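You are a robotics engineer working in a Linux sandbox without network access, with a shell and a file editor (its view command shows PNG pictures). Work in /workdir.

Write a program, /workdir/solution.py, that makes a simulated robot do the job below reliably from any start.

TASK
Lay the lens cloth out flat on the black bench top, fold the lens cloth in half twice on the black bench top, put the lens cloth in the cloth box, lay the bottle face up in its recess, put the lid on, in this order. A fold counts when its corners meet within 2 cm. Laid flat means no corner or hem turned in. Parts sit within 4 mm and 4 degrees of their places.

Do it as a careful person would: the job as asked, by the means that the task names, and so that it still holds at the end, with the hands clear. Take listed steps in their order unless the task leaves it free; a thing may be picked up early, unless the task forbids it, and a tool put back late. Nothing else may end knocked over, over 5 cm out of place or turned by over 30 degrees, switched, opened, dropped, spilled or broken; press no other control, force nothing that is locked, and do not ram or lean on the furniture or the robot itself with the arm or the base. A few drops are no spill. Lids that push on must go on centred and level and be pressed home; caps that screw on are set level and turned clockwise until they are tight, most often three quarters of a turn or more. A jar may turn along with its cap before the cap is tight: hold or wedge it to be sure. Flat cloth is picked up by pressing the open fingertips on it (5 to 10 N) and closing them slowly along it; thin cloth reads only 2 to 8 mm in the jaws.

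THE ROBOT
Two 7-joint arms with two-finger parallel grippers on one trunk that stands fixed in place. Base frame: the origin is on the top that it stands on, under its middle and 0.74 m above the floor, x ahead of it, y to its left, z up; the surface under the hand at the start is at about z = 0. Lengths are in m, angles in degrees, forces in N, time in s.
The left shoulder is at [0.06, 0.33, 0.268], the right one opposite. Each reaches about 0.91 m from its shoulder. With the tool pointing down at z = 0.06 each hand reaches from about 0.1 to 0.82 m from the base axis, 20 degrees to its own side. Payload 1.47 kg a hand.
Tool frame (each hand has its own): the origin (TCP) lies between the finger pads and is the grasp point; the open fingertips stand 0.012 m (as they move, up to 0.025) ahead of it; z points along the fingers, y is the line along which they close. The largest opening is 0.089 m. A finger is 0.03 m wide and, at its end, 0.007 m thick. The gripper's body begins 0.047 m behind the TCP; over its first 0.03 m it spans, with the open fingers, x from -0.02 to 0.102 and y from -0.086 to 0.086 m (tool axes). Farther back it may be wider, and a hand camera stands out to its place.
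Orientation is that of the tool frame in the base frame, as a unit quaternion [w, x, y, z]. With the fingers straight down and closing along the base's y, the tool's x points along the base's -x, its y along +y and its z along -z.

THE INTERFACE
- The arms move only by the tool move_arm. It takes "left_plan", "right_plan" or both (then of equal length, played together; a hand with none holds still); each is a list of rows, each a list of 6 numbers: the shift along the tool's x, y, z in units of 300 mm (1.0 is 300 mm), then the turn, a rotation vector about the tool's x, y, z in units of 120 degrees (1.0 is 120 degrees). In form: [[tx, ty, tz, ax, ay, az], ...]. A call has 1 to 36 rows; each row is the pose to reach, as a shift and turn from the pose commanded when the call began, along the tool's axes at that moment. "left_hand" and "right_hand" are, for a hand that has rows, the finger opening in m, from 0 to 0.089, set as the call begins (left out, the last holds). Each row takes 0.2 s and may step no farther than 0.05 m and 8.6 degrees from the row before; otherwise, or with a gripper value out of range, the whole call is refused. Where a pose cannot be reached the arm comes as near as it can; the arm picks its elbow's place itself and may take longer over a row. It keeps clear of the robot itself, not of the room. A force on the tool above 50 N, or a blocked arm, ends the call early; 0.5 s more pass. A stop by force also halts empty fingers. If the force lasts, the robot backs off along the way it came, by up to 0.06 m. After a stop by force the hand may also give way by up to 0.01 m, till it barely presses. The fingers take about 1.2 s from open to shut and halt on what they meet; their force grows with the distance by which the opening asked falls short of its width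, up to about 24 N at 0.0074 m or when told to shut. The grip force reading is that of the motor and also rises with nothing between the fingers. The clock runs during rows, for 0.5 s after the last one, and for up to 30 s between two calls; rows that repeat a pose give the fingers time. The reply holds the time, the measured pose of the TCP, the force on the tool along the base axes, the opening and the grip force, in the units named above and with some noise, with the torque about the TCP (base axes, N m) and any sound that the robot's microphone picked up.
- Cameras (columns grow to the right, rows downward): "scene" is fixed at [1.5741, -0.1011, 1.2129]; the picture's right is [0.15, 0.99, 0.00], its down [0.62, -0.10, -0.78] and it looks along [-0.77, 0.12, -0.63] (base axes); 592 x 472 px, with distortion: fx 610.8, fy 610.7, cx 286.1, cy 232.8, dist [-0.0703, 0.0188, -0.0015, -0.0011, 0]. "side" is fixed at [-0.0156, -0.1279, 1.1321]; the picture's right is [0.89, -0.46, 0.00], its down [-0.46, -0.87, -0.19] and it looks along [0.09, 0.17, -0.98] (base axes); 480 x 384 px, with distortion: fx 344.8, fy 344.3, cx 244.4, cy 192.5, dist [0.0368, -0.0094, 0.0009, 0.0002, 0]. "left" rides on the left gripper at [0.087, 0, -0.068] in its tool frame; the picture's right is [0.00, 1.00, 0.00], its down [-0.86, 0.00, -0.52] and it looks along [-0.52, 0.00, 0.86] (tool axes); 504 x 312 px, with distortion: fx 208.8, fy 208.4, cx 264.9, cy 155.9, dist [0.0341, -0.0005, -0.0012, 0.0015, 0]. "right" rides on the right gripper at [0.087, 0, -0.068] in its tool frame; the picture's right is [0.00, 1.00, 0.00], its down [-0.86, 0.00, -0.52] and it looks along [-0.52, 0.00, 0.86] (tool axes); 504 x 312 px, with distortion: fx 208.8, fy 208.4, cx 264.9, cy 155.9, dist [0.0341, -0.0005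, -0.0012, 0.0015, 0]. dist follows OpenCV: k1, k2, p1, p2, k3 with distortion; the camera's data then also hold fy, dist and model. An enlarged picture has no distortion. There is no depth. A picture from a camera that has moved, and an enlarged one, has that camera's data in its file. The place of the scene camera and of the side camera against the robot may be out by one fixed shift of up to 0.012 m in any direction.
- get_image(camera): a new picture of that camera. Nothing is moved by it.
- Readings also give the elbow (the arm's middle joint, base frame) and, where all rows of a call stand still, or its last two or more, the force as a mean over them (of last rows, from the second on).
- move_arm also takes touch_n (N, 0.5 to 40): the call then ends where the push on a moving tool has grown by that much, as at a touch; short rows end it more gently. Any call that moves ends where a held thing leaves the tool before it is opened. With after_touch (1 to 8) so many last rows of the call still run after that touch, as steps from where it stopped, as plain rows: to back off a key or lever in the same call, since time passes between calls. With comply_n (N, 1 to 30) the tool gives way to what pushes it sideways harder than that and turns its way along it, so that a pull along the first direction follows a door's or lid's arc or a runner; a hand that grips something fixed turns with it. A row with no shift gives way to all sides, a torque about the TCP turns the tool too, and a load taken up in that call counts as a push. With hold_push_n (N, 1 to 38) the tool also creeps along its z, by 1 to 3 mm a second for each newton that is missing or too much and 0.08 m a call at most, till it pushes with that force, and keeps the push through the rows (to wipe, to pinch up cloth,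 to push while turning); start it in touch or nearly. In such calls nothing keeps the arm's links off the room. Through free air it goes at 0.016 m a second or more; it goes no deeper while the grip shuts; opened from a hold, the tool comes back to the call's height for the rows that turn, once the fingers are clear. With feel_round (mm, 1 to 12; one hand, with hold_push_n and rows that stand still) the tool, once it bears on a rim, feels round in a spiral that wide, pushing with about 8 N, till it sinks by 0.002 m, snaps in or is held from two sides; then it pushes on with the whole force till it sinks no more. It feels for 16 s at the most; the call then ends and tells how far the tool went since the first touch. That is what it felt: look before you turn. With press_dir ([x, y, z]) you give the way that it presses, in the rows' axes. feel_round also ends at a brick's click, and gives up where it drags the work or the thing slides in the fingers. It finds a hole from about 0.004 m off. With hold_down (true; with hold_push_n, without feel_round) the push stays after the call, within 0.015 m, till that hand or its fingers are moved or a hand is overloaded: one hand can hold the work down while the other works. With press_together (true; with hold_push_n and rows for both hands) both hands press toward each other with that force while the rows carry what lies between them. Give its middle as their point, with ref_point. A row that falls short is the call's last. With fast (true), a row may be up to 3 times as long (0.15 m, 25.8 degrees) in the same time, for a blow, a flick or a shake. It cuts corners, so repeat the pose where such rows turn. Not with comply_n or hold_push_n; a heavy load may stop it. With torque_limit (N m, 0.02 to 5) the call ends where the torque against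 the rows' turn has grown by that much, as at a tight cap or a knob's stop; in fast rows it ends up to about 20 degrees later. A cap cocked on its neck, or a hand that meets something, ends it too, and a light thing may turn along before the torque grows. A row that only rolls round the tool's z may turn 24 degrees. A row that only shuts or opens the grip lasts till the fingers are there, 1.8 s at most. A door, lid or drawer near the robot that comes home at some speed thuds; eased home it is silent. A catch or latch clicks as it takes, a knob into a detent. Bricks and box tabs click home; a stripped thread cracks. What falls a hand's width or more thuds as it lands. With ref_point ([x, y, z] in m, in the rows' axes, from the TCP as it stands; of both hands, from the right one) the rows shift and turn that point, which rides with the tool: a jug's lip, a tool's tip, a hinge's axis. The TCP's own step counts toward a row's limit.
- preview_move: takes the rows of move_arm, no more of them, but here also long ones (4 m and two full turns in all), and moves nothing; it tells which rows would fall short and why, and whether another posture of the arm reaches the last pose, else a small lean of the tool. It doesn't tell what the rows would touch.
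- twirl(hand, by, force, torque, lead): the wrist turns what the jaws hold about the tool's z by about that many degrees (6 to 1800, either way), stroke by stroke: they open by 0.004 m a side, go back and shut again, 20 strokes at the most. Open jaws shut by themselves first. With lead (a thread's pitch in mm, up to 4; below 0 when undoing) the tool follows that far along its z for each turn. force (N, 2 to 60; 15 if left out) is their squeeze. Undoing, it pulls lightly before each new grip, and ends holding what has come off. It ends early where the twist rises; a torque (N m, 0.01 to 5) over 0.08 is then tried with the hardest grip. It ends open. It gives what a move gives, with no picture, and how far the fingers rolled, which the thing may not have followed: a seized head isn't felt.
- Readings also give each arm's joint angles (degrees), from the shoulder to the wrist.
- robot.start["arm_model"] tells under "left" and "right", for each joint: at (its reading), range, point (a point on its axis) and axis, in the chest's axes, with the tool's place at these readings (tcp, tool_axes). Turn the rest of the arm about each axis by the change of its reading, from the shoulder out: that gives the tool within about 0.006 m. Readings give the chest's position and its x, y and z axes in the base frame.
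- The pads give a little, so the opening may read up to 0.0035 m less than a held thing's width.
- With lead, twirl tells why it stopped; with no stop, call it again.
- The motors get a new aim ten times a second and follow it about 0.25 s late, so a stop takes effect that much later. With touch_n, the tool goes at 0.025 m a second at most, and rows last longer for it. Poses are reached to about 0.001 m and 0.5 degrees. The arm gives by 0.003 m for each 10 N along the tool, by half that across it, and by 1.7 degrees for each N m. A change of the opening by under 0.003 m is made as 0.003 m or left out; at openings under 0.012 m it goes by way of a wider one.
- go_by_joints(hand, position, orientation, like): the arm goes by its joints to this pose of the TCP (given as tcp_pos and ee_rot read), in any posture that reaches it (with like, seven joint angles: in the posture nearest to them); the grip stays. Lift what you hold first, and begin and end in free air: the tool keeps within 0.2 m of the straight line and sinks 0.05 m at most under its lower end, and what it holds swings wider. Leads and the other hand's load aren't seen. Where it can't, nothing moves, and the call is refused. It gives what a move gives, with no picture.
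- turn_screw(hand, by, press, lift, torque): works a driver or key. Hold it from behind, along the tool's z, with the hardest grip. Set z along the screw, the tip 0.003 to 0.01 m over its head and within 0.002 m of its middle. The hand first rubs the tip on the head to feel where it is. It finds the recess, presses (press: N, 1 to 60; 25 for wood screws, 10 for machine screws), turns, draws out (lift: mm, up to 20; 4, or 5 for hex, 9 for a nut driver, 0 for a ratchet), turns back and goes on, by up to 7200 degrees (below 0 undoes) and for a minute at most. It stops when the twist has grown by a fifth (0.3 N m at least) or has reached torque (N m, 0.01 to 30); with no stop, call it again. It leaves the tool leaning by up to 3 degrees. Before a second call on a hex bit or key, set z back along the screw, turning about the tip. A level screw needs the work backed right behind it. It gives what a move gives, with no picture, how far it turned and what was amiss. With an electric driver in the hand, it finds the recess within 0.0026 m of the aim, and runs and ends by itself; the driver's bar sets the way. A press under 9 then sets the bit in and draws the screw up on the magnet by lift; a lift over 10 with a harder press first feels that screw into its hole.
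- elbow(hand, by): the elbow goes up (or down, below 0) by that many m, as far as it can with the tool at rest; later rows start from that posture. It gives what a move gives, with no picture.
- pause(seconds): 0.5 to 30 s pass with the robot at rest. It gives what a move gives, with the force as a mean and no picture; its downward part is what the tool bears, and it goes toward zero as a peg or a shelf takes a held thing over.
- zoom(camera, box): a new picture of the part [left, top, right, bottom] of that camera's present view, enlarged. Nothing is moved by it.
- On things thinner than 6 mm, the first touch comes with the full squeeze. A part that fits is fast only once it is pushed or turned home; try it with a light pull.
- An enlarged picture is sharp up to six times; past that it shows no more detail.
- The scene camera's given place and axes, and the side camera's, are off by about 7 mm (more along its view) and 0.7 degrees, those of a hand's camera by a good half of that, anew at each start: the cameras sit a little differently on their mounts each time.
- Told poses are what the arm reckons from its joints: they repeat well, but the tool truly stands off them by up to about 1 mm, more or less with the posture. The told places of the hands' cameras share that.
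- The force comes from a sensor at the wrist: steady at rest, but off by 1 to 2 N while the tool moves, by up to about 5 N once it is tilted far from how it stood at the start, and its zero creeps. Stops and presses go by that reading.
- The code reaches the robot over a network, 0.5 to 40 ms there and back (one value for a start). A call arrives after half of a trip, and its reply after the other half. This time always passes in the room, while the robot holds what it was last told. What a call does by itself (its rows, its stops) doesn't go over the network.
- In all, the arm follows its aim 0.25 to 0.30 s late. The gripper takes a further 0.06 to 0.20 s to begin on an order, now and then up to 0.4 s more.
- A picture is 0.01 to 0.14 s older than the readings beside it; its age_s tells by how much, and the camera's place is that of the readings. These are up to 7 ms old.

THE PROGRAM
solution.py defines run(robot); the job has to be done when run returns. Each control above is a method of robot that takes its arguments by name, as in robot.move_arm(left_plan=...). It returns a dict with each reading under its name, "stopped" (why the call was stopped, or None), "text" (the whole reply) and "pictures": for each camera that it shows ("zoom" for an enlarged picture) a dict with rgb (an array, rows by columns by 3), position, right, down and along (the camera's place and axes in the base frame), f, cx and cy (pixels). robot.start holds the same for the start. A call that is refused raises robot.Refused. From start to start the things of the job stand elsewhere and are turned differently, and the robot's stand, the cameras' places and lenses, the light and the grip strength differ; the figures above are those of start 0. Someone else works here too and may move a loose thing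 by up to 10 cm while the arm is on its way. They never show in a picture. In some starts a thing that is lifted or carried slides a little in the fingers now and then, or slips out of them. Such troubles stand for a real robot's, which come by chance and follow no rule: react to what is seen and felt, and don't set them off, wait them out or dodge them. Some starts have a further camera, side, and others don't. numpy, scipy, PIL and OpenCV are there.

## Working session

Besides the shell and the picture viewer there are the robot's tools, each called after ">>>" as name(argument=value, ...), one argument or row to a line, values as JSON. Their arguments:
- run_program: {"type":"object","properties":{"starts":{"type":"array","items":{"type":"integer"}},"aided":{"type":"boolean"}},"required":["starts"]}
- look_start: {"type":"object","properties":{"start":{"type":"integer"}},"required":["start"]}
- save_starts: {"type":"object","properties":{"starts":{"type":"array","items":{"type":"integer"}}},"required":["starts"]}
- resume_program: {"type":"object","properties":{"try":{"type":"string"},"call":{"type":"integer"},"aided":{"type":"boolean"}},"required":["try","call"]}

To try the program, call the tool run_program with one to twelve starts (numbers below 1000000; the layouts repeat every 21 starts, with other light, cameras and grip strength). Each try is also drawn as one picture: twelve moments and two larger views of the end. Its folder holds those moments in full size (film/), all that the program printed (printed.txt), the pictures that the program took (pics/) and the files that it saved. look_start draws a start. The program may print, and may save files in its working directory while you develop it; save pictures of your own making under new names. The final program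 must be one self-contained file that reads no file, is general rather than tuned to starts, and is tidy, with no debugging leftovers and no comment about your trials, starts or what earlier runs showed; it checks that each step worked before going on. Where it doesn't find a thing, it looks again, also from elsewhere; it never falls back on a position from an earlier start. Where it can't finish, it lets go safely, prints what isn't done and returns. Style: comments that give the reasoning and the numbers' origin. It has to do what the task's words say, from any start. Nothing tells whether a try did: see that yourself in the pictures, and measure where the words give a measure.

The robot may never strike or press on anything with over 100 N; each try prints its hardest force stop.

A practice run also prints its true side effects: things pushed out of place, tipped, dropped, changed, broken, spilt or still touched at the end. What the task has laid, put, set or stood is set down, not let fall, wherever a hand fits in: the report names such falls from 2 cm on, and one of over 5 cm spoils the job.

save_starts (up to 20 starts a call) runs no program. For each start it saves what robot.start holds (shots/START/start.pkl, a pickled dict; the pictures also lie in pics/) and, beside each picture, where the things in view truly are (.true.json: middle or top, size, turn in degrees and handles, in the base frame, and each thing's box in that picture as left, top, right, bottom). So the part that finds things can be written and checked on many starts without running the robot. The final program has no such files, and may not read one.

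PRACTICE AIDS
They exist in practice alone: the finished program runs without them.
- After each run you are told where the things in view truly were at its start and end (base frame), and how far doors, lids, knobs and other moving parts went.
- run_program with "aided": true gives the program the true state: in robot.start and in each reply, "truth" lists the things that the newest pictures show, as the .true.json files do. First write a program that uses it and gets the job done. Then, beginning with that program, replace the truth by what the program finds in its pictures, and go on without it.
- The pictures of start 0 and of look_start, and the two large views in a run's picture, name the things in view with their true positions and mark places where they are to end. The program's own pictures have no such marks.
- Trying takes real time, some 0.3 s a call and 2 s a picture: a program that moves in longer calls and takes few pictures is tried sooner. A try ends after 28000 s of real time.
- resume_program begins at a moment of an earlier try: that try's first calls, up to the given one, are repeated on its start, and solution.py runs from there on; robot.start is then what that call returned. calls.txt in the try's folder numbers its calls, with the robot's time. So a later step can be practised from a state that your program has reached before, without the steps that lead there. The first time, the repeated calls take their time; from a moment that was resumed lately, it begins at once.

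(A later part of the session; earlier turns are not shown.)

>>> run_program(
  starts=[90,91,92,93,94,95,96,97,98,99,100,101],
  aided=true,
)

```text
start 90: the program ran to its end; ended at 1018 s after 615 calls; force stops 0; side effects: none; picture: runs/066_start90/film.png
truly, at the start (base frame, m): lens cloth middle [0.274, 0.23, 0.021], its own corners [[0.326, 0.176, 0.001], [0.271, 0.2, 0.001], [0.197, 0.344, 0.001], [0.317, 0.267, 0.006]], 19% lying open; black bench top top [0.165, 0.18, 0.0], turned 90.0 degrees; cloth box top [0.343, 0.53, 0.004], turned 90.0 degrees; cleaner bottle middle [0.152, -0.027, 0.014], turned -43.0 degrees; box lid middle [0.375, -0.141, 0.019], turned 179.0 degrees; cloth box middle [0.305, 0.53, 0.025], turned 90.0 degrees
truly, at the end (base frame, m): lens cloth middle [0.347, 0.545, 0.009], its own corners [[0.431, 0.613, 0.008], [0.425, 0.609, 0.007], [0.428, 0.613, 0.005], [0.422, 0.615, 0.01]], 26% lying open; black bench top top [0.165, 0.18, 0.0], turned 90.0 degrees; cloth box top [0.345, 0.535, 0.004], turned 92.0 degrees; cleaner bottle middle [0.208, 0.53, 0.018], turned -88.0 degrees; box lid middle [0.307, 0.534, 0.061], turned 92.0 degrees; cloth box middle [0.307, 0.534, 0.025], turned 92.0 degrees; red tape gun middle [0.301, -0.693, 0.029], turned -175.0 degrees
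unfurl#62 unfurl#120 way 1 -1 | spread#222 draw#258 tend#269 way 1 0 | spread#278 draw#318 tend#327 first_fold#335 TRUE miss 0.009 | second_fold#356 TRUE miss 0.011 | stow#391 TRUE miss 0.008 | pack_bottle#420 moving the bottle: stopped in row 4 (right hand): the held thing left the tool; the commanded pose is now the measured one | placing the bottle: stopped in row 5 (left hand): the held thing left the tool; the commanded pose is now the measured one | close_box#500 the lid is not in its seat | DONE 615 1017.7 |

start 91: the program ran to its end; ended at 631 s after 376 calls; force stops 0; side effects: none; picture: runs/066_start91/film.png
truly, at the start (base frame, m): lens cloth middle [0.247, -0.172, 0.018], its own corners [[0.287, -0.225, 0.001], [0.217, -0.185, 0.002], [0.144, -0.077, 0.001], [0.309, -0.113, 0.001]], 23% lying open; black bench top top [0.165, -0.17, 0.0], turned 90.0 degrees; cloth box top [0.343, 0.18, 0.004], turned 90.0 degrees; cleaner bottle middle [0.08, -0.568, 0.014], turned -36.0 degrees; box lid middle [0.346, -0.544, 0.019], turned 18.0 degrees; cloth box middle [0.305, 0.18, 0.025], turned 90.0 degrees
truly, at the end (base frame, m): lens cloth middle [0.343, 0.186, 0.008], its own corners [[0.412, 0.263, 0.011], [0.417, 0.261, 0.01], [0.415, 0.262, 0.006], [0.409, 0.269, 0.006]], 26% lying open; black bench top top [0.165, -0.17, 0.0], turned 90.0 degrees; cloth box top [0.344, 0.179, 0.004], turned 90.0 degrees; cleaner bottle middle [0.207, 0.178, 0.018], turned 90.0 degrees; box lid middle [0.307, 0.179, 0.061], turned 90.0 degrees; yellow test lead middle [0.373, 0.586, 0.003]; yellow lead plug middle [0.253, 0.564, 0.006], turned 90.0 degrees; yellow lead plug middle [0.253, 0.608, 0.006], turned 90.0 degrees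; white test lead middle [0.373, 0.696, 0.003]; white lead plug middle [0.253, 0.674, 0.006], turned 90.0 degrees; cloth box middle [0.306, 0.179, 0.025], turned 90.0 degrees; white lead plug middle [0.253, 0.718, 0.006], turned 90.0 degrees
unfurl#31 way 1 1 | spread#92 draw#130 draw#141 tend#152 first_fold#160 TRUE miss 0.010 | second_fold#181 TRUE miss 0.011 | stow#216 TRUE miss 0.012 | pack_bottle#245 moving the bottle: stopped in row 8 (right hand): the held thing left the tool; the commanded pose is now the measured one | moving the bottle: stopped in row 9 (right hand): the held thing left the tool; the commanded pose is now the measured one | moving the bottle: the bottle is not in the fingers | placing the bottle: stopped in row 5 (left hand): the held thing left the tool; the commanded pose is now the measured one | close_box#338 DONE 376 631.2 |

start 92: the program ran to its end; ended at 550 s after 337 calls; force stops 0; side effects: none; picture: runs/066_start92/film.png
truly, at the start (base frame, m): lens cloth middle [0.247, 0.066, 0.02], its own corners [[0.284, 0.002, 0.001], [0.22, 0.058, 0.001], [0.178, 0.186, 0.001], [0.187, 0.1, 0.001]], 18% lying open; black bench top top [0.165, 0.03, 0.0], turned 90.0 degrees; cloth box top [0.343, 0.38, 0.004], turned 90.0 degrees; cleaner bottle middle [0.031, -0.193, 0.014], turned 150.0 degrees; box lid middle [0.297, -0.289, 0.019], turned 1.0 degrees; cloth box middle [0.305, 0.38, 0.025], turned 90.0 degrees
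truly, at the end (base frame, m): lens cloth middle [0.335, 0.393, 0.009], its own corners [[0.424, 0.454, 0.005], [0.418, 0.454, 0.013], [0.423, 0.45, 0.011], [0.422, 0.445, 0.007]], 26% lying open; black bench top top [0.165, 0.03, 0.0], turned 90.0 degrees; cloth box top [0.34, 0.381, 0.004], turned 90.0 degrees; cleaner bottle middle [0.202, 0.38, 0.018], turned 90.0 degrees; box lid middle [0.303, 0.381, 0.061], turned 90.0 degrees; cloth box middle [0.302, 0.381, 0.025], turned 90.0 degrees; yellow test lead middle [0.373, 0.786, 0.003]; yellow lead plug middle [0.253, 0.764, 0.006], turned 90.0 degrees
unfurl#49 way 1 -1 | spread#108 draw#149 tend#158 first_fold#166 TRUE miss 0.009 | second_fold#187 TRUE miss 0.012 | stow#222 TRUE miss 0.012 | pack_bottle#251 close_box#290 DONE 337 550.2 |

start 93: the program ran to its end; ended at 1151 s after 649 calls; force stops 1, the hardest at 50 N; side effects: lens cloth is still touched; picture: runs/066_start93/film.png
truly, at the start (base frame, m): lens cloth middle [0.243, -0.029, 0.022], its own corners [[0.291, -0.098, 0.001], [0.223, -0.034, 0.001], [0.171, 0.092, 0.001], [0.174, -0.012, 0.001]], 18% lying open; black bench top top [0.165, -0.07, 0.0], turned 90.0 degrees; cloth box top [0.343, 0.28, 0.004], turned 90.0 degrees; cleaner bottle middle [0.175, -0.522, 0.014], turned -88.0 degrees; box lid middle [0.367, -0.333, 0.019], turned 13.0 degrees; red tape gun middle [0.302, -0.943, 0.029], turned -175.0 degrees; cloth box middle [0.305, 0.28, 0.025], turned 90.0 degrees; shipping label middle [0.09, -1.096, 0.075], turned 90.0 degrees
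truly, at the end (base frame, m): lens cloth middle [0.336, -0.073, 0.005], its own corners [[0.172, -0.014, 0.018], [0.191, 0.01, 0.002], [0.504, -0.015, 0.001], [0.485, -0.011, 0.001]], 49% lying open; black bench top top [0.165, -0.07, 0.0], turned 90.0 degrees; cloth box top [0.343, 0.28, 0.004], turned 90.0 degrees; cleaner bottle middle [0.175, -0.522, 0.014], turned -88.0 degrees; box lid middle [0.386, -0.371, 0.019], turned 86.0 degrees; cloth box middle [0.305, 0.28, 0.025], turned 90.0 degrees
unfurl#46 way 1 -1 | spread#107 draw#141 unfurl#151 unfurl#222 way 1 -1 | spread#283 draw#321 draw#332 tend#343 tease#346 tend#356 first_fold#366 TRUE miss 0.028 | second_fold#387 taking up the folded cloth: not all layers are in the fingers | draw#429 TRUE miss 0.026 | folding the cloth: the fold is not neat | way -1 -1 | spread#444 laying the cloth flat: stopped in row 12 (left hand): the force on the tool passed its limit at 50 N (the readings are from after the stop); the commanded pose is now the measured one | unfurl#478 way -1 1 | spread#544 draw#581 tend#592 first_fold#600 TRUE miss 0.028 | folding the cloth: the fold is not neat | way 1 -1 | spread#626 laying the cloth flat: the arms would meet | EXC SystemError('cap')

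start 94: the program ran to its end; ended at 1152 s after 666 calls; force stops 0; side effects: none; picture: runs/066_start94/film.png
truly, at the start (base frame, m): lens cloth middle [0.189, -0.127, 0.021], its own corners [[0.215, -0.195, 0.001], [0.161, -0.121, 0.001], [0.132, 0.012, 0.001], [0.191, -0.139, 0.07]], 20% lying open; black bench top top [0.165, -0.17, 0.0], turned 90.0 degrees; cloth box top [0.343, 0.18, 0.004], turned 90.0 degrees; cleaner bottle middle [-0.013, -0.487, 0.014], turned 101.0 degrees; box lid middle [0.288, -0.511, 0.019], turned 0.0 degrees; cloth box middle [0.305, 0.18, 0.025], turned 90.0 degrees
truly, at the end (base frame, m): lens cloth middle [0.333, -0.18, 0.008], its own corners [[0.223, -0.03, 0.007], [0.385, -0.245, 0.003], [0.464, -0.293, 0.001], [0.381, -0.13, 0.001]], 41% lying open; black bench top top [0.165, -0.17, 0.0], turned 90.0 degrees; cloth box top [0.343, 0.18, 0.004], turned 90.0 degrees; cleaner bottle middle [-0.013, -0.487, 0.014], turned 101.0 degrees; box lid middle [0.288, -0.511, 0.019], turned 0.0 degrees; yellow test lead middle [0.373, 0.586, 0.003]; yellow lead plug middle [0.253, 0.564, 0.006], turned 90.0 degrees; yellow lead plug middle [0.253, 0.608, 0.006], turned 90.0 degrees; white test lead middle [0.373, 0.696, 0.003]; white lead plug middle [0.253, 0.674, 0.006], turned 90.0 degrees; cloth box middle [0.305, 0.18, 0.025], turned 90.0 degrees
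unfurl#32 unfurl#166 unfurl#240 unfurl#301 unfurl#369 unfurl#433 unfurl#492 way 1 1 | spread#554 draw#603 unfurl#614 EXC SystemError('cap')

start 95: the program ran to its end; ended at 1150 s after 677 calls; force stops 0; side effects: lens cloth is still touched; picture: runs/066_start95/film.png
truly, at the start (base frame, m): lens cloth middle [0.225, 0.092, 0.022], its own corners [[0.242, 0.032, 0.001], [0.194, 0.084, 0.001], [0.18, 0.239, 0.003], [0.233, 0.075, 0.064]], 19% lying open; black bench top top [0.165, 0.08, 0.0], turned 90.0 degrees; cloth box top [0.343, 0.43, 0.004], turned 90.0 degrees; cleaner bottle middle [0.201, -0.237, 0.014], turned -91.0 degrees; box lid middle [0.372, -0.255, 0.019], turned 177.0 degrees; cloth box middle [0.305, 0.43, 0.025], turned 90.0 degrees
truly, at the end (base frame, m): lens cloth middle [0.39, -0.059, 0.002], its own corners [[0.546, 0.011, 0.016], [0.236, 0.008, 0.004], [0.234, 0.018, 0.006], [0.542, 0.014, 0.016]], 49% lying open; black bench top top [0.165, 0.08, 0.0], turned 90.0 degrees; cloth box top [0.343, 0.43, 0.004], turned 90.0 degrees; cleaner bottle middle [0.088, -0.171, 0.014], turned -100.0 degrees; box lid middle [0.386, -0.348, 0.019], turned 90.0 degrees
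unfurl#64 way 1 0 | spread#125 laying the cloth flat: stopped in row 6 (left hand): the held thing left the tool; the commanded pose is now the measured one | unfurl#168 unfurl#230 unfurl#291 way 1 -1 | spread#354 draw#391 way -1 -1 | spread#401 draw#436 tend#447 tease#449 draw#458 tend#469 knead#475 tend#486 knead#495 tend#508 knead#517 tend#530 way 1 -1 | spread#539 laying the cloth flat: the arms would meet | draw#571 tend#582 knead#584 tend#595 knead#597 tend#608 tease#611 tend#621 tease#624 tend#634 first_fold#642 TRUE miss 0.010 | second_fold#663 EXC SystemError('cap')

start 96: the program ran to its end; ended at 1150 s after 725 calls; force stops 0; side effects: cloth flask is still touched; picture: runs/066_start96/film.png
truly, at the start (base frame, m): lens cloth middle [0.295, 0.148, 0.021], its own corners [[0.333, 0.085, 0.001], [0.269, 0.143, 0.001], [0.212, 0.264, 0.001], [0.267, 0.136, 0.031]], 18% lying open; black bench top top [0.165, 0.13, 0.0], turned 90.0 degrees; cloth box top [0.343, 0.48, 0.004], turned 90.0 degrees; cleaner bottle middle [0.118, -0.164, 0.014], turned -64.0 degrees; box lid middle [0.352, -0.137, 0.019], turned -176.0 degrees; cloth box middle [0.305, 0.48, 0.025], turned 90.0 degrees
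truly, at the end (base frame, m): lens cloth middle [0.403, 0.109, 0.008], its own corners [[0.401, 0.21, 0.016], [0.398, 0.216, 0.005], [0.402, 0.213, 0.011], [0.402, 0.214, 0.013]], 27% lying open; black bench top top [0.165, 0.13, 0.0], turned 90.0 degrees; cloth box top [0.414, 0.103, 0.004], turned 137.0 degrees; cleaner bottle middle [0.367, -0.022, 0.059], turned 90.0 degrees; box lid middle [0.386, -0.347, 0.019], turned -85.0 degrees; cloth box middle [0.388, 0.075, 0.025], turned 137.0 degrees
moving the bottle: the bottle is not in the fingers | unfurl#78 way 1 0 | spread#182 unfurl#216 way 1 0 | spread#290 draw#327 draw#336 tend#347 tease#354 tend#364 first_fold#372 TRUE miss 0.007 | second_fold#393 TRUE miss 0.008 | stow#428 TRUE miss 0.013 | pack_bottle#457 placing the bottle: stopped in row 5 (left hand): the held thing left the tool; the commanded pose is now the measured one | moving the bottle: stopped in row 5 (right hand): the held thing left the tool; the commanded pose is now the measured one | placing the bottle: stopped in row 10 (left hand): the held thing left the tool; the commanded pose is now the measured one | moving the bottle: stopped in row 4 (left hand): the held thing left the tool; the commanded pose is now the measured one | placing the bottle: the left arm has no room that way | moving the bottle: stopped in row 2 (left hand): the held thing left the tool; the commanded pose is now the measured one | placing the bottle: the bottle could not be moved | moving the bottle: stopped in row 2 (right hand): the held thing left the tool; the commanded pose is now the measured one | moving the bottle: stopped in row 2 (left hand): the held thing left the tool; the commanded pose is now the measured one | placing the bottle: the bottle could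 not be moved | EXC SystemError('cap')

start 97: the program ran to its end; ended at 1150 s after 648 calls; force stops 1, the hardest at 50 N; side effects: lens cloth is still touched; picture: runs/066_start97/film.png
truly, at the start (base frame, m): lens cloth middle [0.237, -0.118, 0.02], its own corners [[0.249, -0.2, 0.001], [0.221, -0.121, 0.001], [0.251, 0.019, 0.001], [0.206, -0.124, 0.045]], 17% lying open; black bench top top [0.165, -0.07, 0.0], turned 90.0 degrees; cloth box top [0.343, 0.28, 0.004], turned 90.0 degrees; cleaner bottle middle [0.163, -0.485, 0.014], turned -74.0 degrees; box lid middle [0.381, -0.435, 0.019], turned 10.0 degrees; cloth box middle [0.305, 0.28, 0.025], turned 90.0 degrees; red tape gun middle [0.302, -0.943, 0.029], turned -175.0 degrees
truly, at the end (base frame, m): lens cloth middle [0.319, -0.024, 0.008], its own corners [[0.343, 0.156, 0.001], [0.395, -0.09, 0.001], [0.206, -0.165, 0.028], [0.342, 0.012, 0.001]], 37% lying open; black bench top top [0.165, -0.07, 0.0], turned 90.0 degrees; cloth box top [0.343, 0.28, 0.004], turned 90.0 degrees; cleaner bottle middle [0.163, -0.485, 0.014], turned -74.0 degrees; box lid middle [0.381, -0.435, 0.019], turned 10.0 degrees; cloth box middle [0.305, 0.28, 0.025], turned 90.0 degrees
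unfurl#34 unfurl#149 way 1 0 | spread#210 draw#246 draw#257 way 1 -1 | spread#269 draw#307 way -1 -1 | spread#319 laying the cloth flat: stopped in row 3 (left hand): the held thing left the tool; the commanded pose is now the measured one | unfurl#355 way 1 -1 | spread#420 laying the cloth flat: stopped in row 2 (left hand): the force on the tool passed its limit at 50 N (the readings are from after the stop); the commanded pose is now the measured one | unfurl#458 way -1 0 | spread#535 unfurl#574 unfurl#639 EXC SystemError('cap')

start 98: the program ran to its end; ended at 1151 s after 641 calls; force stops 0; side effects: lens cloth is still touched; picture: runs/066_start98/film.png
truly, at the start (base frame, m): lens cloth middle [0.254, 0.034, 0.023], its own corners [[0.308, -0.017, 0.001], [0.246, 0.016, 0.001], [0.186, 0.137, 0.002], [0.216, 0.011, 0.029]], 19% lying open; black bench top top [0.165, 0.03, 0.0], turned 90.0 degrees; cloth box top [0.343, 0.38, 0.004], turned 90.0 degrees; cleaner bottle middle [0.072, -0.174, 0.014], turned -77.0 degrees; box lid middle [0.343, -0.341, 0.019], turned -178.0 degrees; cloth box middle [0.305, 0.38, 0.025], turned 90.0 degrees
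truly, at the end (base frame, m): lens cloth middle [0.357, -0.046, 0.008], its own corners [[0.191, -0.132, 0.023], [0.454, -0.095, 0.001], [0.397, 0.125, 0.003], [0.441, -0.099, 0.007]], 39% lying open; black bench top top [0.165, 0.03, 0.0], turned 90.0 degrees; cloth box top [0.343, 0.38, 0.004], turned 90.0 degrees; cleaner bottle middle [0.072, -0.174, 0.014], turned -77.0 degrees; box lid middle [0.375, -0.388, 0.019], turned -178.0 degrees
moving the lid: the lid is not in the fingers | unfurl#47 way 1 0 | spread#111 draw#151 way 1 1 | spread#163 draw#201 tend#210 first_fold#218 TRUE miss 0.017 | folding the cloth: the fold is not neat | way 1 -1 | spread#244 unfurl#280 way 1 -1 | spread#347 draw#386 way -1 -1 | spread#398 laying the cloth flat: stopped in row 12 (left hand): the held thing left the tool; the commanded pose is now the measured one | unfurl#434 unfurl#499 way 1 -1 | spread#598 EXC SystemError('cap')

start 99: the program ran to its end; ended at 795 s after 442 calls; force stops 0; side effects: none; picture: runs/066_start99/film.png
truly, at the start (base frame, m): lens cloth middle [0.271, -0.127, 0.022], its own corners [[0.307, -0.19, 0.001], [0.241, -0.146, 0.002], [0.194, -0.008, 0.001], [0.288, -0.141, 0.06]], 18% lying open; black bench top top [0.165, -0.17, 0.0], turned 90.0 degrees; cloth box top [0.343, 0.18, 0.004], turned 90.0 degrees; cleaner bottle middle [0.08, -0.563, 0.014], turned 59.0 degrees; box lid middle [0.298, -0.513, 0.019], turned 4.0 degrees; cloth box middle [0.305, 0.18, 0.025], turned 90.0 degrees; red tape gun middle [0.301, -1.043, 0.029], turned -175.0 degrees
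truly, at the end (base frame, m): lens cloth middle [0.342, 0.186, 0.011], its own corners [[0.423, 0.263, 0.006], [0.405, 0.252, 0.015], [0.418, 0.257, 0.015], [0.419, 0.255, 0.007]], 25% lying open; black bench top top [0.165, -0.17, 0.0], turned 90.0 degrees; cloth box top [0.345, 0.179, 0.004], turned 90.0 degrees; cleaner bottle middle [0.207, 0.178, 0.018], turned 90.0 degrees; box lid middle [0.308, 0.179, 0.061], turned 90.0 degrees; yellow test lead middle [0.373, 0.586, 0.003]; yellow lead plug middle [0.253, 0.564, 0.006], turned 90.0 degrees; yellow lead plug middle [0.253, 0.608, 0.006], turned 90.0 degrees; white test lead middle [0.373, 0.696, 0.003]; white lead plug middle [0.253, 0.674, 0.006], turned 90.0 degrees; cloth box middle [0.307, 0.18, 0.025], turned 90.0 degrees; white lead plug middle [0.253, 0.718, 0.006], turned 90.0 degrees
unfurl#34 way -1 -1 | spread#99 draw#136 tend#147 knead#151 tend#162 knead#166 draw#179 draw#190 tend#201 way 1 1 | spread#210 draw#248 draw#259 tend#270 first_fold#278 TRUE miss 0.008 | second_fold#299 TRUE miss 0.011 | stow#334 TRUE miss 0.022 | pack_bottle#363 close_box#404 DONE 442 795.1 |

start 100: the program ran to its end; ended at 839 s after 517 calls; force stops 0; side effects: none; picture: runs/066_start100/film.png
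truly, at the start (base frame, m): lens cloth middle [0.227, 0.089, 0.022], its own corners [[0.247, 0.023, 0.001], [0.227, 0.114, 0.001], [0.167, 0.225, 0.001], [0.266, 0.088, 0.053]], 19% lying open; black bench top top [0.165, 0.03, 0.0], turned 90.0 degrees; cloth box top [0.343, 0.38, 0.004], turned 90.0 degrees; cleaner bottle middle [0.132, -0.2, 0.014], turned -172.0 degrees; box lid middle [0.335, -0.243, 0.019], turned 176.0 degrees; cloth box middle [0.305, 0.38, 0.025], turned 90.0 degrees
truly, at the end (base frame, m): lens cloth middle [0.342, 0.393, 0.009], its own corners [[0.424, 0.459, 0.015], [0.413, 0.463, 0.017], [0.424, 0.464, 0.008], [0.422, 0.455, 0.008]], 26% lying open; black bench top top [0.165, 0.03, 0.0], turned 90.0 degrees; cloth box top [0.344, 0.382, 0.004], turned 90.0 degrees; cleaner bottle middle [0.206, 0.382, 0.018], turned -90.0 degrees; box lid middle [0.307, 0.383, 0.061], turned 90.0 degrees; cloth box middle [0.306, 0.382, 0.025], turned 90.0 degrees; yellow test lead middle [0.373, 0.786, 0.003]; yellow lead plug middle [0.253, 0.764, 0.006], turned 90.0 degrees
unfurl#67 unfurl#137 unfurl#210 way 1 -1 | spread#283 draw#320 tend#329 first_fold#337 TRUE miss 0.008 | second_fold#358 TRUE miss 0.016 | stow#393 TRUE miss 0.015 | pack_bottle#422 close_box#463 placing the lid: stopped in row 5 (left hand): the held thing left the tool; the commanded pose is now the measured one | DONE 517 838.8 |

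start 101: the program ran to its end; ended at 619 s after 367 calls; force stops 0; side effects: none; picture: runs/066_start101/film.png
truly, at the start (base frame, m): lens cloth middle [0.188, 0.131, 0.021], its own corners [[0.239, 0.078, 0.001], [0.166, 0.123, 0.004], [0.113, 0.243, 0.001], [0.158, 0.118, 0.039]], 18% lying open; black bench top top [0.165, 0.13, 0.0], turned 90.0 degrees; cloth box top [0.343, 0.48, 0.004], turned 90.0 degrees; cleaner bottle middle [0.002, -0.137, 0.014], turned 74.0 degrees; box lid middle [0.287, -0.149, 0.019], turned -173.0 degrees; cloth box middle [0.305, 0.48, 0.025], turned 90.0 degrees
truly, at the end (base frame, m): lens cloth middle [0.344, 0.491, 0.011], its own corners [[0.419, 0.571, 0.005], [0.414, 0.558, 0.018], [0.42, 0.558, 0.019], [0.414, 0.562, 0.009]], 24% lying open; black bench top top [0.165, 0.13, 0.0], turned 90.0 degrees; cloth box top [0.346, 0.483, 0.004], turned 90.0 degrees; cleaner bottle middle [0.207, 0.481, 0.018], turned 91.0 degrees; box lid middle [0.308, 0.483, 0.061], turned -90.0 degrees; cloth box middle [0.308, 0.482, 0.025], turned 90.0 degrees; red tape gun middle [0.301, -0.743, 0.029], turned -175.0 degrees
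unfurl#49 way 1 -1 | spread#110 draw#146 tend#157 tease#161 tend#171 knead#173 tend#184 first_fold#192 TRUE miss 0.010 | second_fold#213 TRUE miss 0.014 | stow#248 TRUE miss 0.018 | pack_bottle#277 moving the bottle: the bottle is not in the fingers | close_box#329 DONE 367 619.5 |
```

```bash
cd /workdir; python3 dev/t53.py 066; python3 dev/t52.py | grep -A3 "^066" | grep -v "^--"
```

```text
066_start100 U ( 0.29) U ( 0.48) U ( 0.38) S1,-1 ( 1.00 dA430 dB444 FLa7/10) FOLD ( 1.00 dA430 dB444 FLa7/10)
066_start101 U ( 0.46) S1,-1 (tk 1.00 dA430 dB440 FRb13/1) FOLD ( 1.00 dA430 dB440 FRb13/1)
066_start90 U ( 0.33) U ( 0.43) S1,-1 ( 1.00 dA432 dB439 FRb16/1) S1,0 ( 1.01 dA436 dB443 ) FOLD ( 1.01 dA436 dB443 )
066_start91 U ( 0.67) S1,1 ( 1.00 dA437 dB447 ) FOLD ( 1.00 dA437 dB447 )
066_start92 U ( 0.42) S1,-1 ( 0.99 dA437 dB441 FRb12/9) FOLD ( 0.99 dA437 dB441 FRb12/9)
066_start93 U ( 0.48) S1,-1 ( 0.52) U ( 0.27) U ( 0.47) S1,-1 (t 1.01 dA424 dB442 NLb12/6 FRb14/1 NRa20/12) FOLD ( 0.51) S-1,-1 !stopped in row 12 (le ( 0.26) U ( 0.41) S-1,1 ( 1.01 dA434 dB442 FRb12/8) FOLD ( 0.51) S1,-1 !the arms would meet ( 0.51)
066_start94 U ( 0.49) U ( 0.30) U ( 0.38) U ( 0.36) U ( 0.41) U ( 0.34) U ( 0.43) S1,1 ( 0.88 dA378 dB363 NRb93/4 FRa78/1 FLb61/15 NLa76/12) U ( 0.88 dA378 dB363 NRb93/4 FRa78/1 FLb61/15 NLa76/12)
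066_start95 U ( 0.64) S1,0 !stopped in row 6 (lef ( 0.42) U ( 0.40) U ( 0.44) U ( 0.45) S1,-1 ( 0.79) S-1,-1 (tkkk 1.00 dA423 dB434 FRb16/7 NRa23/5 NLb17/2) S1,-1 !the arms would meet (kktt 1.01 dA436 dB438 ) FOLD ( 1.01 dA436 dB438 )
066_start96 U ( 0.40) S1,0 ( 0.30) U ( 0.65) S1,0 (t 1.00 dA434 dB443 ) FOLD ( 1.00 dA434 dB443 )
066_start97 U ( 0.35) U ( 0.43) S1,0 ( 0.81) S1,-1 ( 0.99 dA372 dB441 NLb33/1 NRa67/1 FRb40/5) S-1,-1 !stopped in row 3 (lef ( 0.37) U ( 0.54) S1,-1 !stopped in row 2 (lef ( 0.46) U ( 0.56) S-1,0 ( 0.56) U ( 0.36) U ( 0.36)
066_start98 U ( 0.45) S1,0 ( 0.92 dA394 dB430 FLb10/12 NLa23/1 NRb55/22 FRa42/1) S1,1 ( 0.99 dA430 dB442 NLb12/8 NRa14/8) FOLD ( 0.51) S1,-1 ( 0.45) U ( 0.65) S1,-1 ( 0.98 dA376 dB431 NLb27/2 NRa62/1 FRb53/15 FLa18/7) S-1,-1 !stopped in row 12 (le ( 0.33) U ( 0.45) U ( 0.41) S1,-1 ( 0.41)
066_start99 U ( 0.49) S-1,-1 (kk 0.99 dA418 dB442 NRb20/1 NLa24/2) S1,1 ( 1.02 dA433 dB445 ) FOLD ( 1.02 dA433 dB445 )
066_start100 A= ['FL', 'NR'] flat z [1, 1, 1, 10] diag NL-FR 444 NR-FL 430
      f1 NL-NR [-5.  6.  1.] FL-FR [-3.  6.  3.] z [3. 2. 6. 9.] len L 313 R 311 miss 0.008
      f2 NL[ 4 -2  3] NR[ 0 -5  4] FR[2 1 9] FL[-7  5 12] miss 0.016
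      f3 NL[4 3 8] NR[ 2 -5  8] FR[ 2 -1 15] FL[-8  2 17] miss 0.015
066_start101 A= ['FL', 'NR'] flat z [1, 2, 1, 4] diag NL-FR 440 NR-FL 430
      f1 NL-NR [-5.  5.  3.] FL-FR [-6.  8.  1.] z [10.  7.  5.  6.] len L 313 R 314 miss 0.010
      f2 NL[1 3 2] NR[-3 -1  5] FR[ 5 -3 14] FL[-2  2 13] miss 0.014
      f3 NL[3 8 5] NR[-3  0  9] FR[ 3 -4 19] FL[-2 -4 18] miss 0.018
066_start90 A= ['NR', 'FL'] flat z [1, 1, 1, 1] diag NL-FR 443 NR-FL 436
      f1 NL-NR [-4.  5.  0.] FL-FR [-5.  7.  0.] z [3. 3. 1. 1.] len L 315 R 316 miss 0.009
      f2 NL[ 0 -3  1] NR[-2 -5  3] FR[4 2 4] FL[-2  6  4] miss 0.011
      f3 NL[2 0 5] NR[-2 -4  7] FR[4 0 8] FL[-4  2 10] miss 0.008
066_start91 A= ['FR', 'NL'] flat z [1, 1, 1, 1] diag NL-FR 437 NR-FL 447
      f1 NL-NR [ 9.  5. -2.] FL-FR [2. 5. 2.] z [2. 4. 2. 4.] len L 311 R 318 miss 0.010
      f2 NL[-5 -2  2] NR[ 3 -5  1] FR[3 1 3] FL[-1  5  4] miss 0.011
      f3 NL[-4  6  6] NR[ 2 -2  6] FR[ 4 -2 10] FL[-1 -1 11] miss 0.012
066_start92 A= ['FL', 'NR'] flat z [1, 1, 9, 2] diag NL-FR 441 NR-FL 437
      f1 NL-NR [-3.  5.  1.] FL-FR [-2.  8.  3.] z [2. 1. 4. 7.] len L 316 R 315 miss 0.009
      f2 NL[ 1 -1  1] NR[-1 -5  3] FR[2 1 4] FL[-3  6  8] miss 0.012
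      f3 NL[2 3 5] NR[ 1 -6  7] FR[ 2 -1 11] FL[-4  3 13] miss 0.012
066_start93 A= ['FL', 'NR'] flat z [6, 12, 1, 1] diag NL-FR 442 NR-FL 424
      f1 NL-NR [-19.  16.   5.] FL-FR [-7. 26. -6.] z [6. 1. 7. 1.] len L 314 R 302 miss 0.028
      f2 NL[-164    8    6] NR[-144   -8    1] FR[158 -10   8] FL[150  12   1] miss 0.026
066_start93 A= ['NR', 'FL'] flat z [8, 7, 8, 1] diag NL-FR 442 NR-FL 434
      f1 NL-NR [-18. -18.  11.] FL-FR [-23.   3.   2.] z [16.  5.  1.  3.] len L 310 R 316 miss 0.028
066_start95 A= ['NR', 'FL'] flat z [3, 1, 1, 1] diag NL-FR 438 NR-FL 436
      f1 NL-NR [-3.  9.  2.] FL-FR [-7.  4.  1.] z [6. 4. 1. 2.] len L 309 R 313 miss 0.010
066_start96 A= ['NL', 'FR'] flat z [1, 9, 2, 1] diag NL-FR 434 NR-FL 443
      f1 NL-NR [6. 4. 1.] FL-FR [2. 3. 1.] z [2. 1. 1. 2.] len L 313 R 317 miss 0.007
      f2 NL[-2 -2  1] NR[ 1 -3  3] FR[2 1 5] FL[0 3 7] miss 0.008
      f3 NL[0 4 5] NR[ 0 -1 11] FR[ 2  0 13] FL[-2 -2 16] miss 0.013
066_start98 A= ['FL', 'NR'] flat z [8, 8, 1, 7] diag NL-FR 442 NR-FL 430
      f1 NL-NR [-2. -1. 17.] FL-FR [-5.  7.  8.] z [18.  1.  4. 12.] len L 310 R 313 miss 0.017
066_start99 A= ['FL', 'NR'] flat z [1, 1, 1, 7] diag NL-FR 445 NR-FL 433
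      f1 NL-NR [-2.  2.  1.] FL-FR [-8. -2. -1.] z [2. 1. 7. 6.] len L 311 R 317 miss 0.008
      f2 NL[ 2 -2  2] NR[-1  0  4] FR[4 3 9] FL[-5 -1 10] miss 0.011
      f3 NL[6 6 6] NR[ 2 -2  7] FR[ 2  0 15] FL[-10  -4  15] miss 0.022
```

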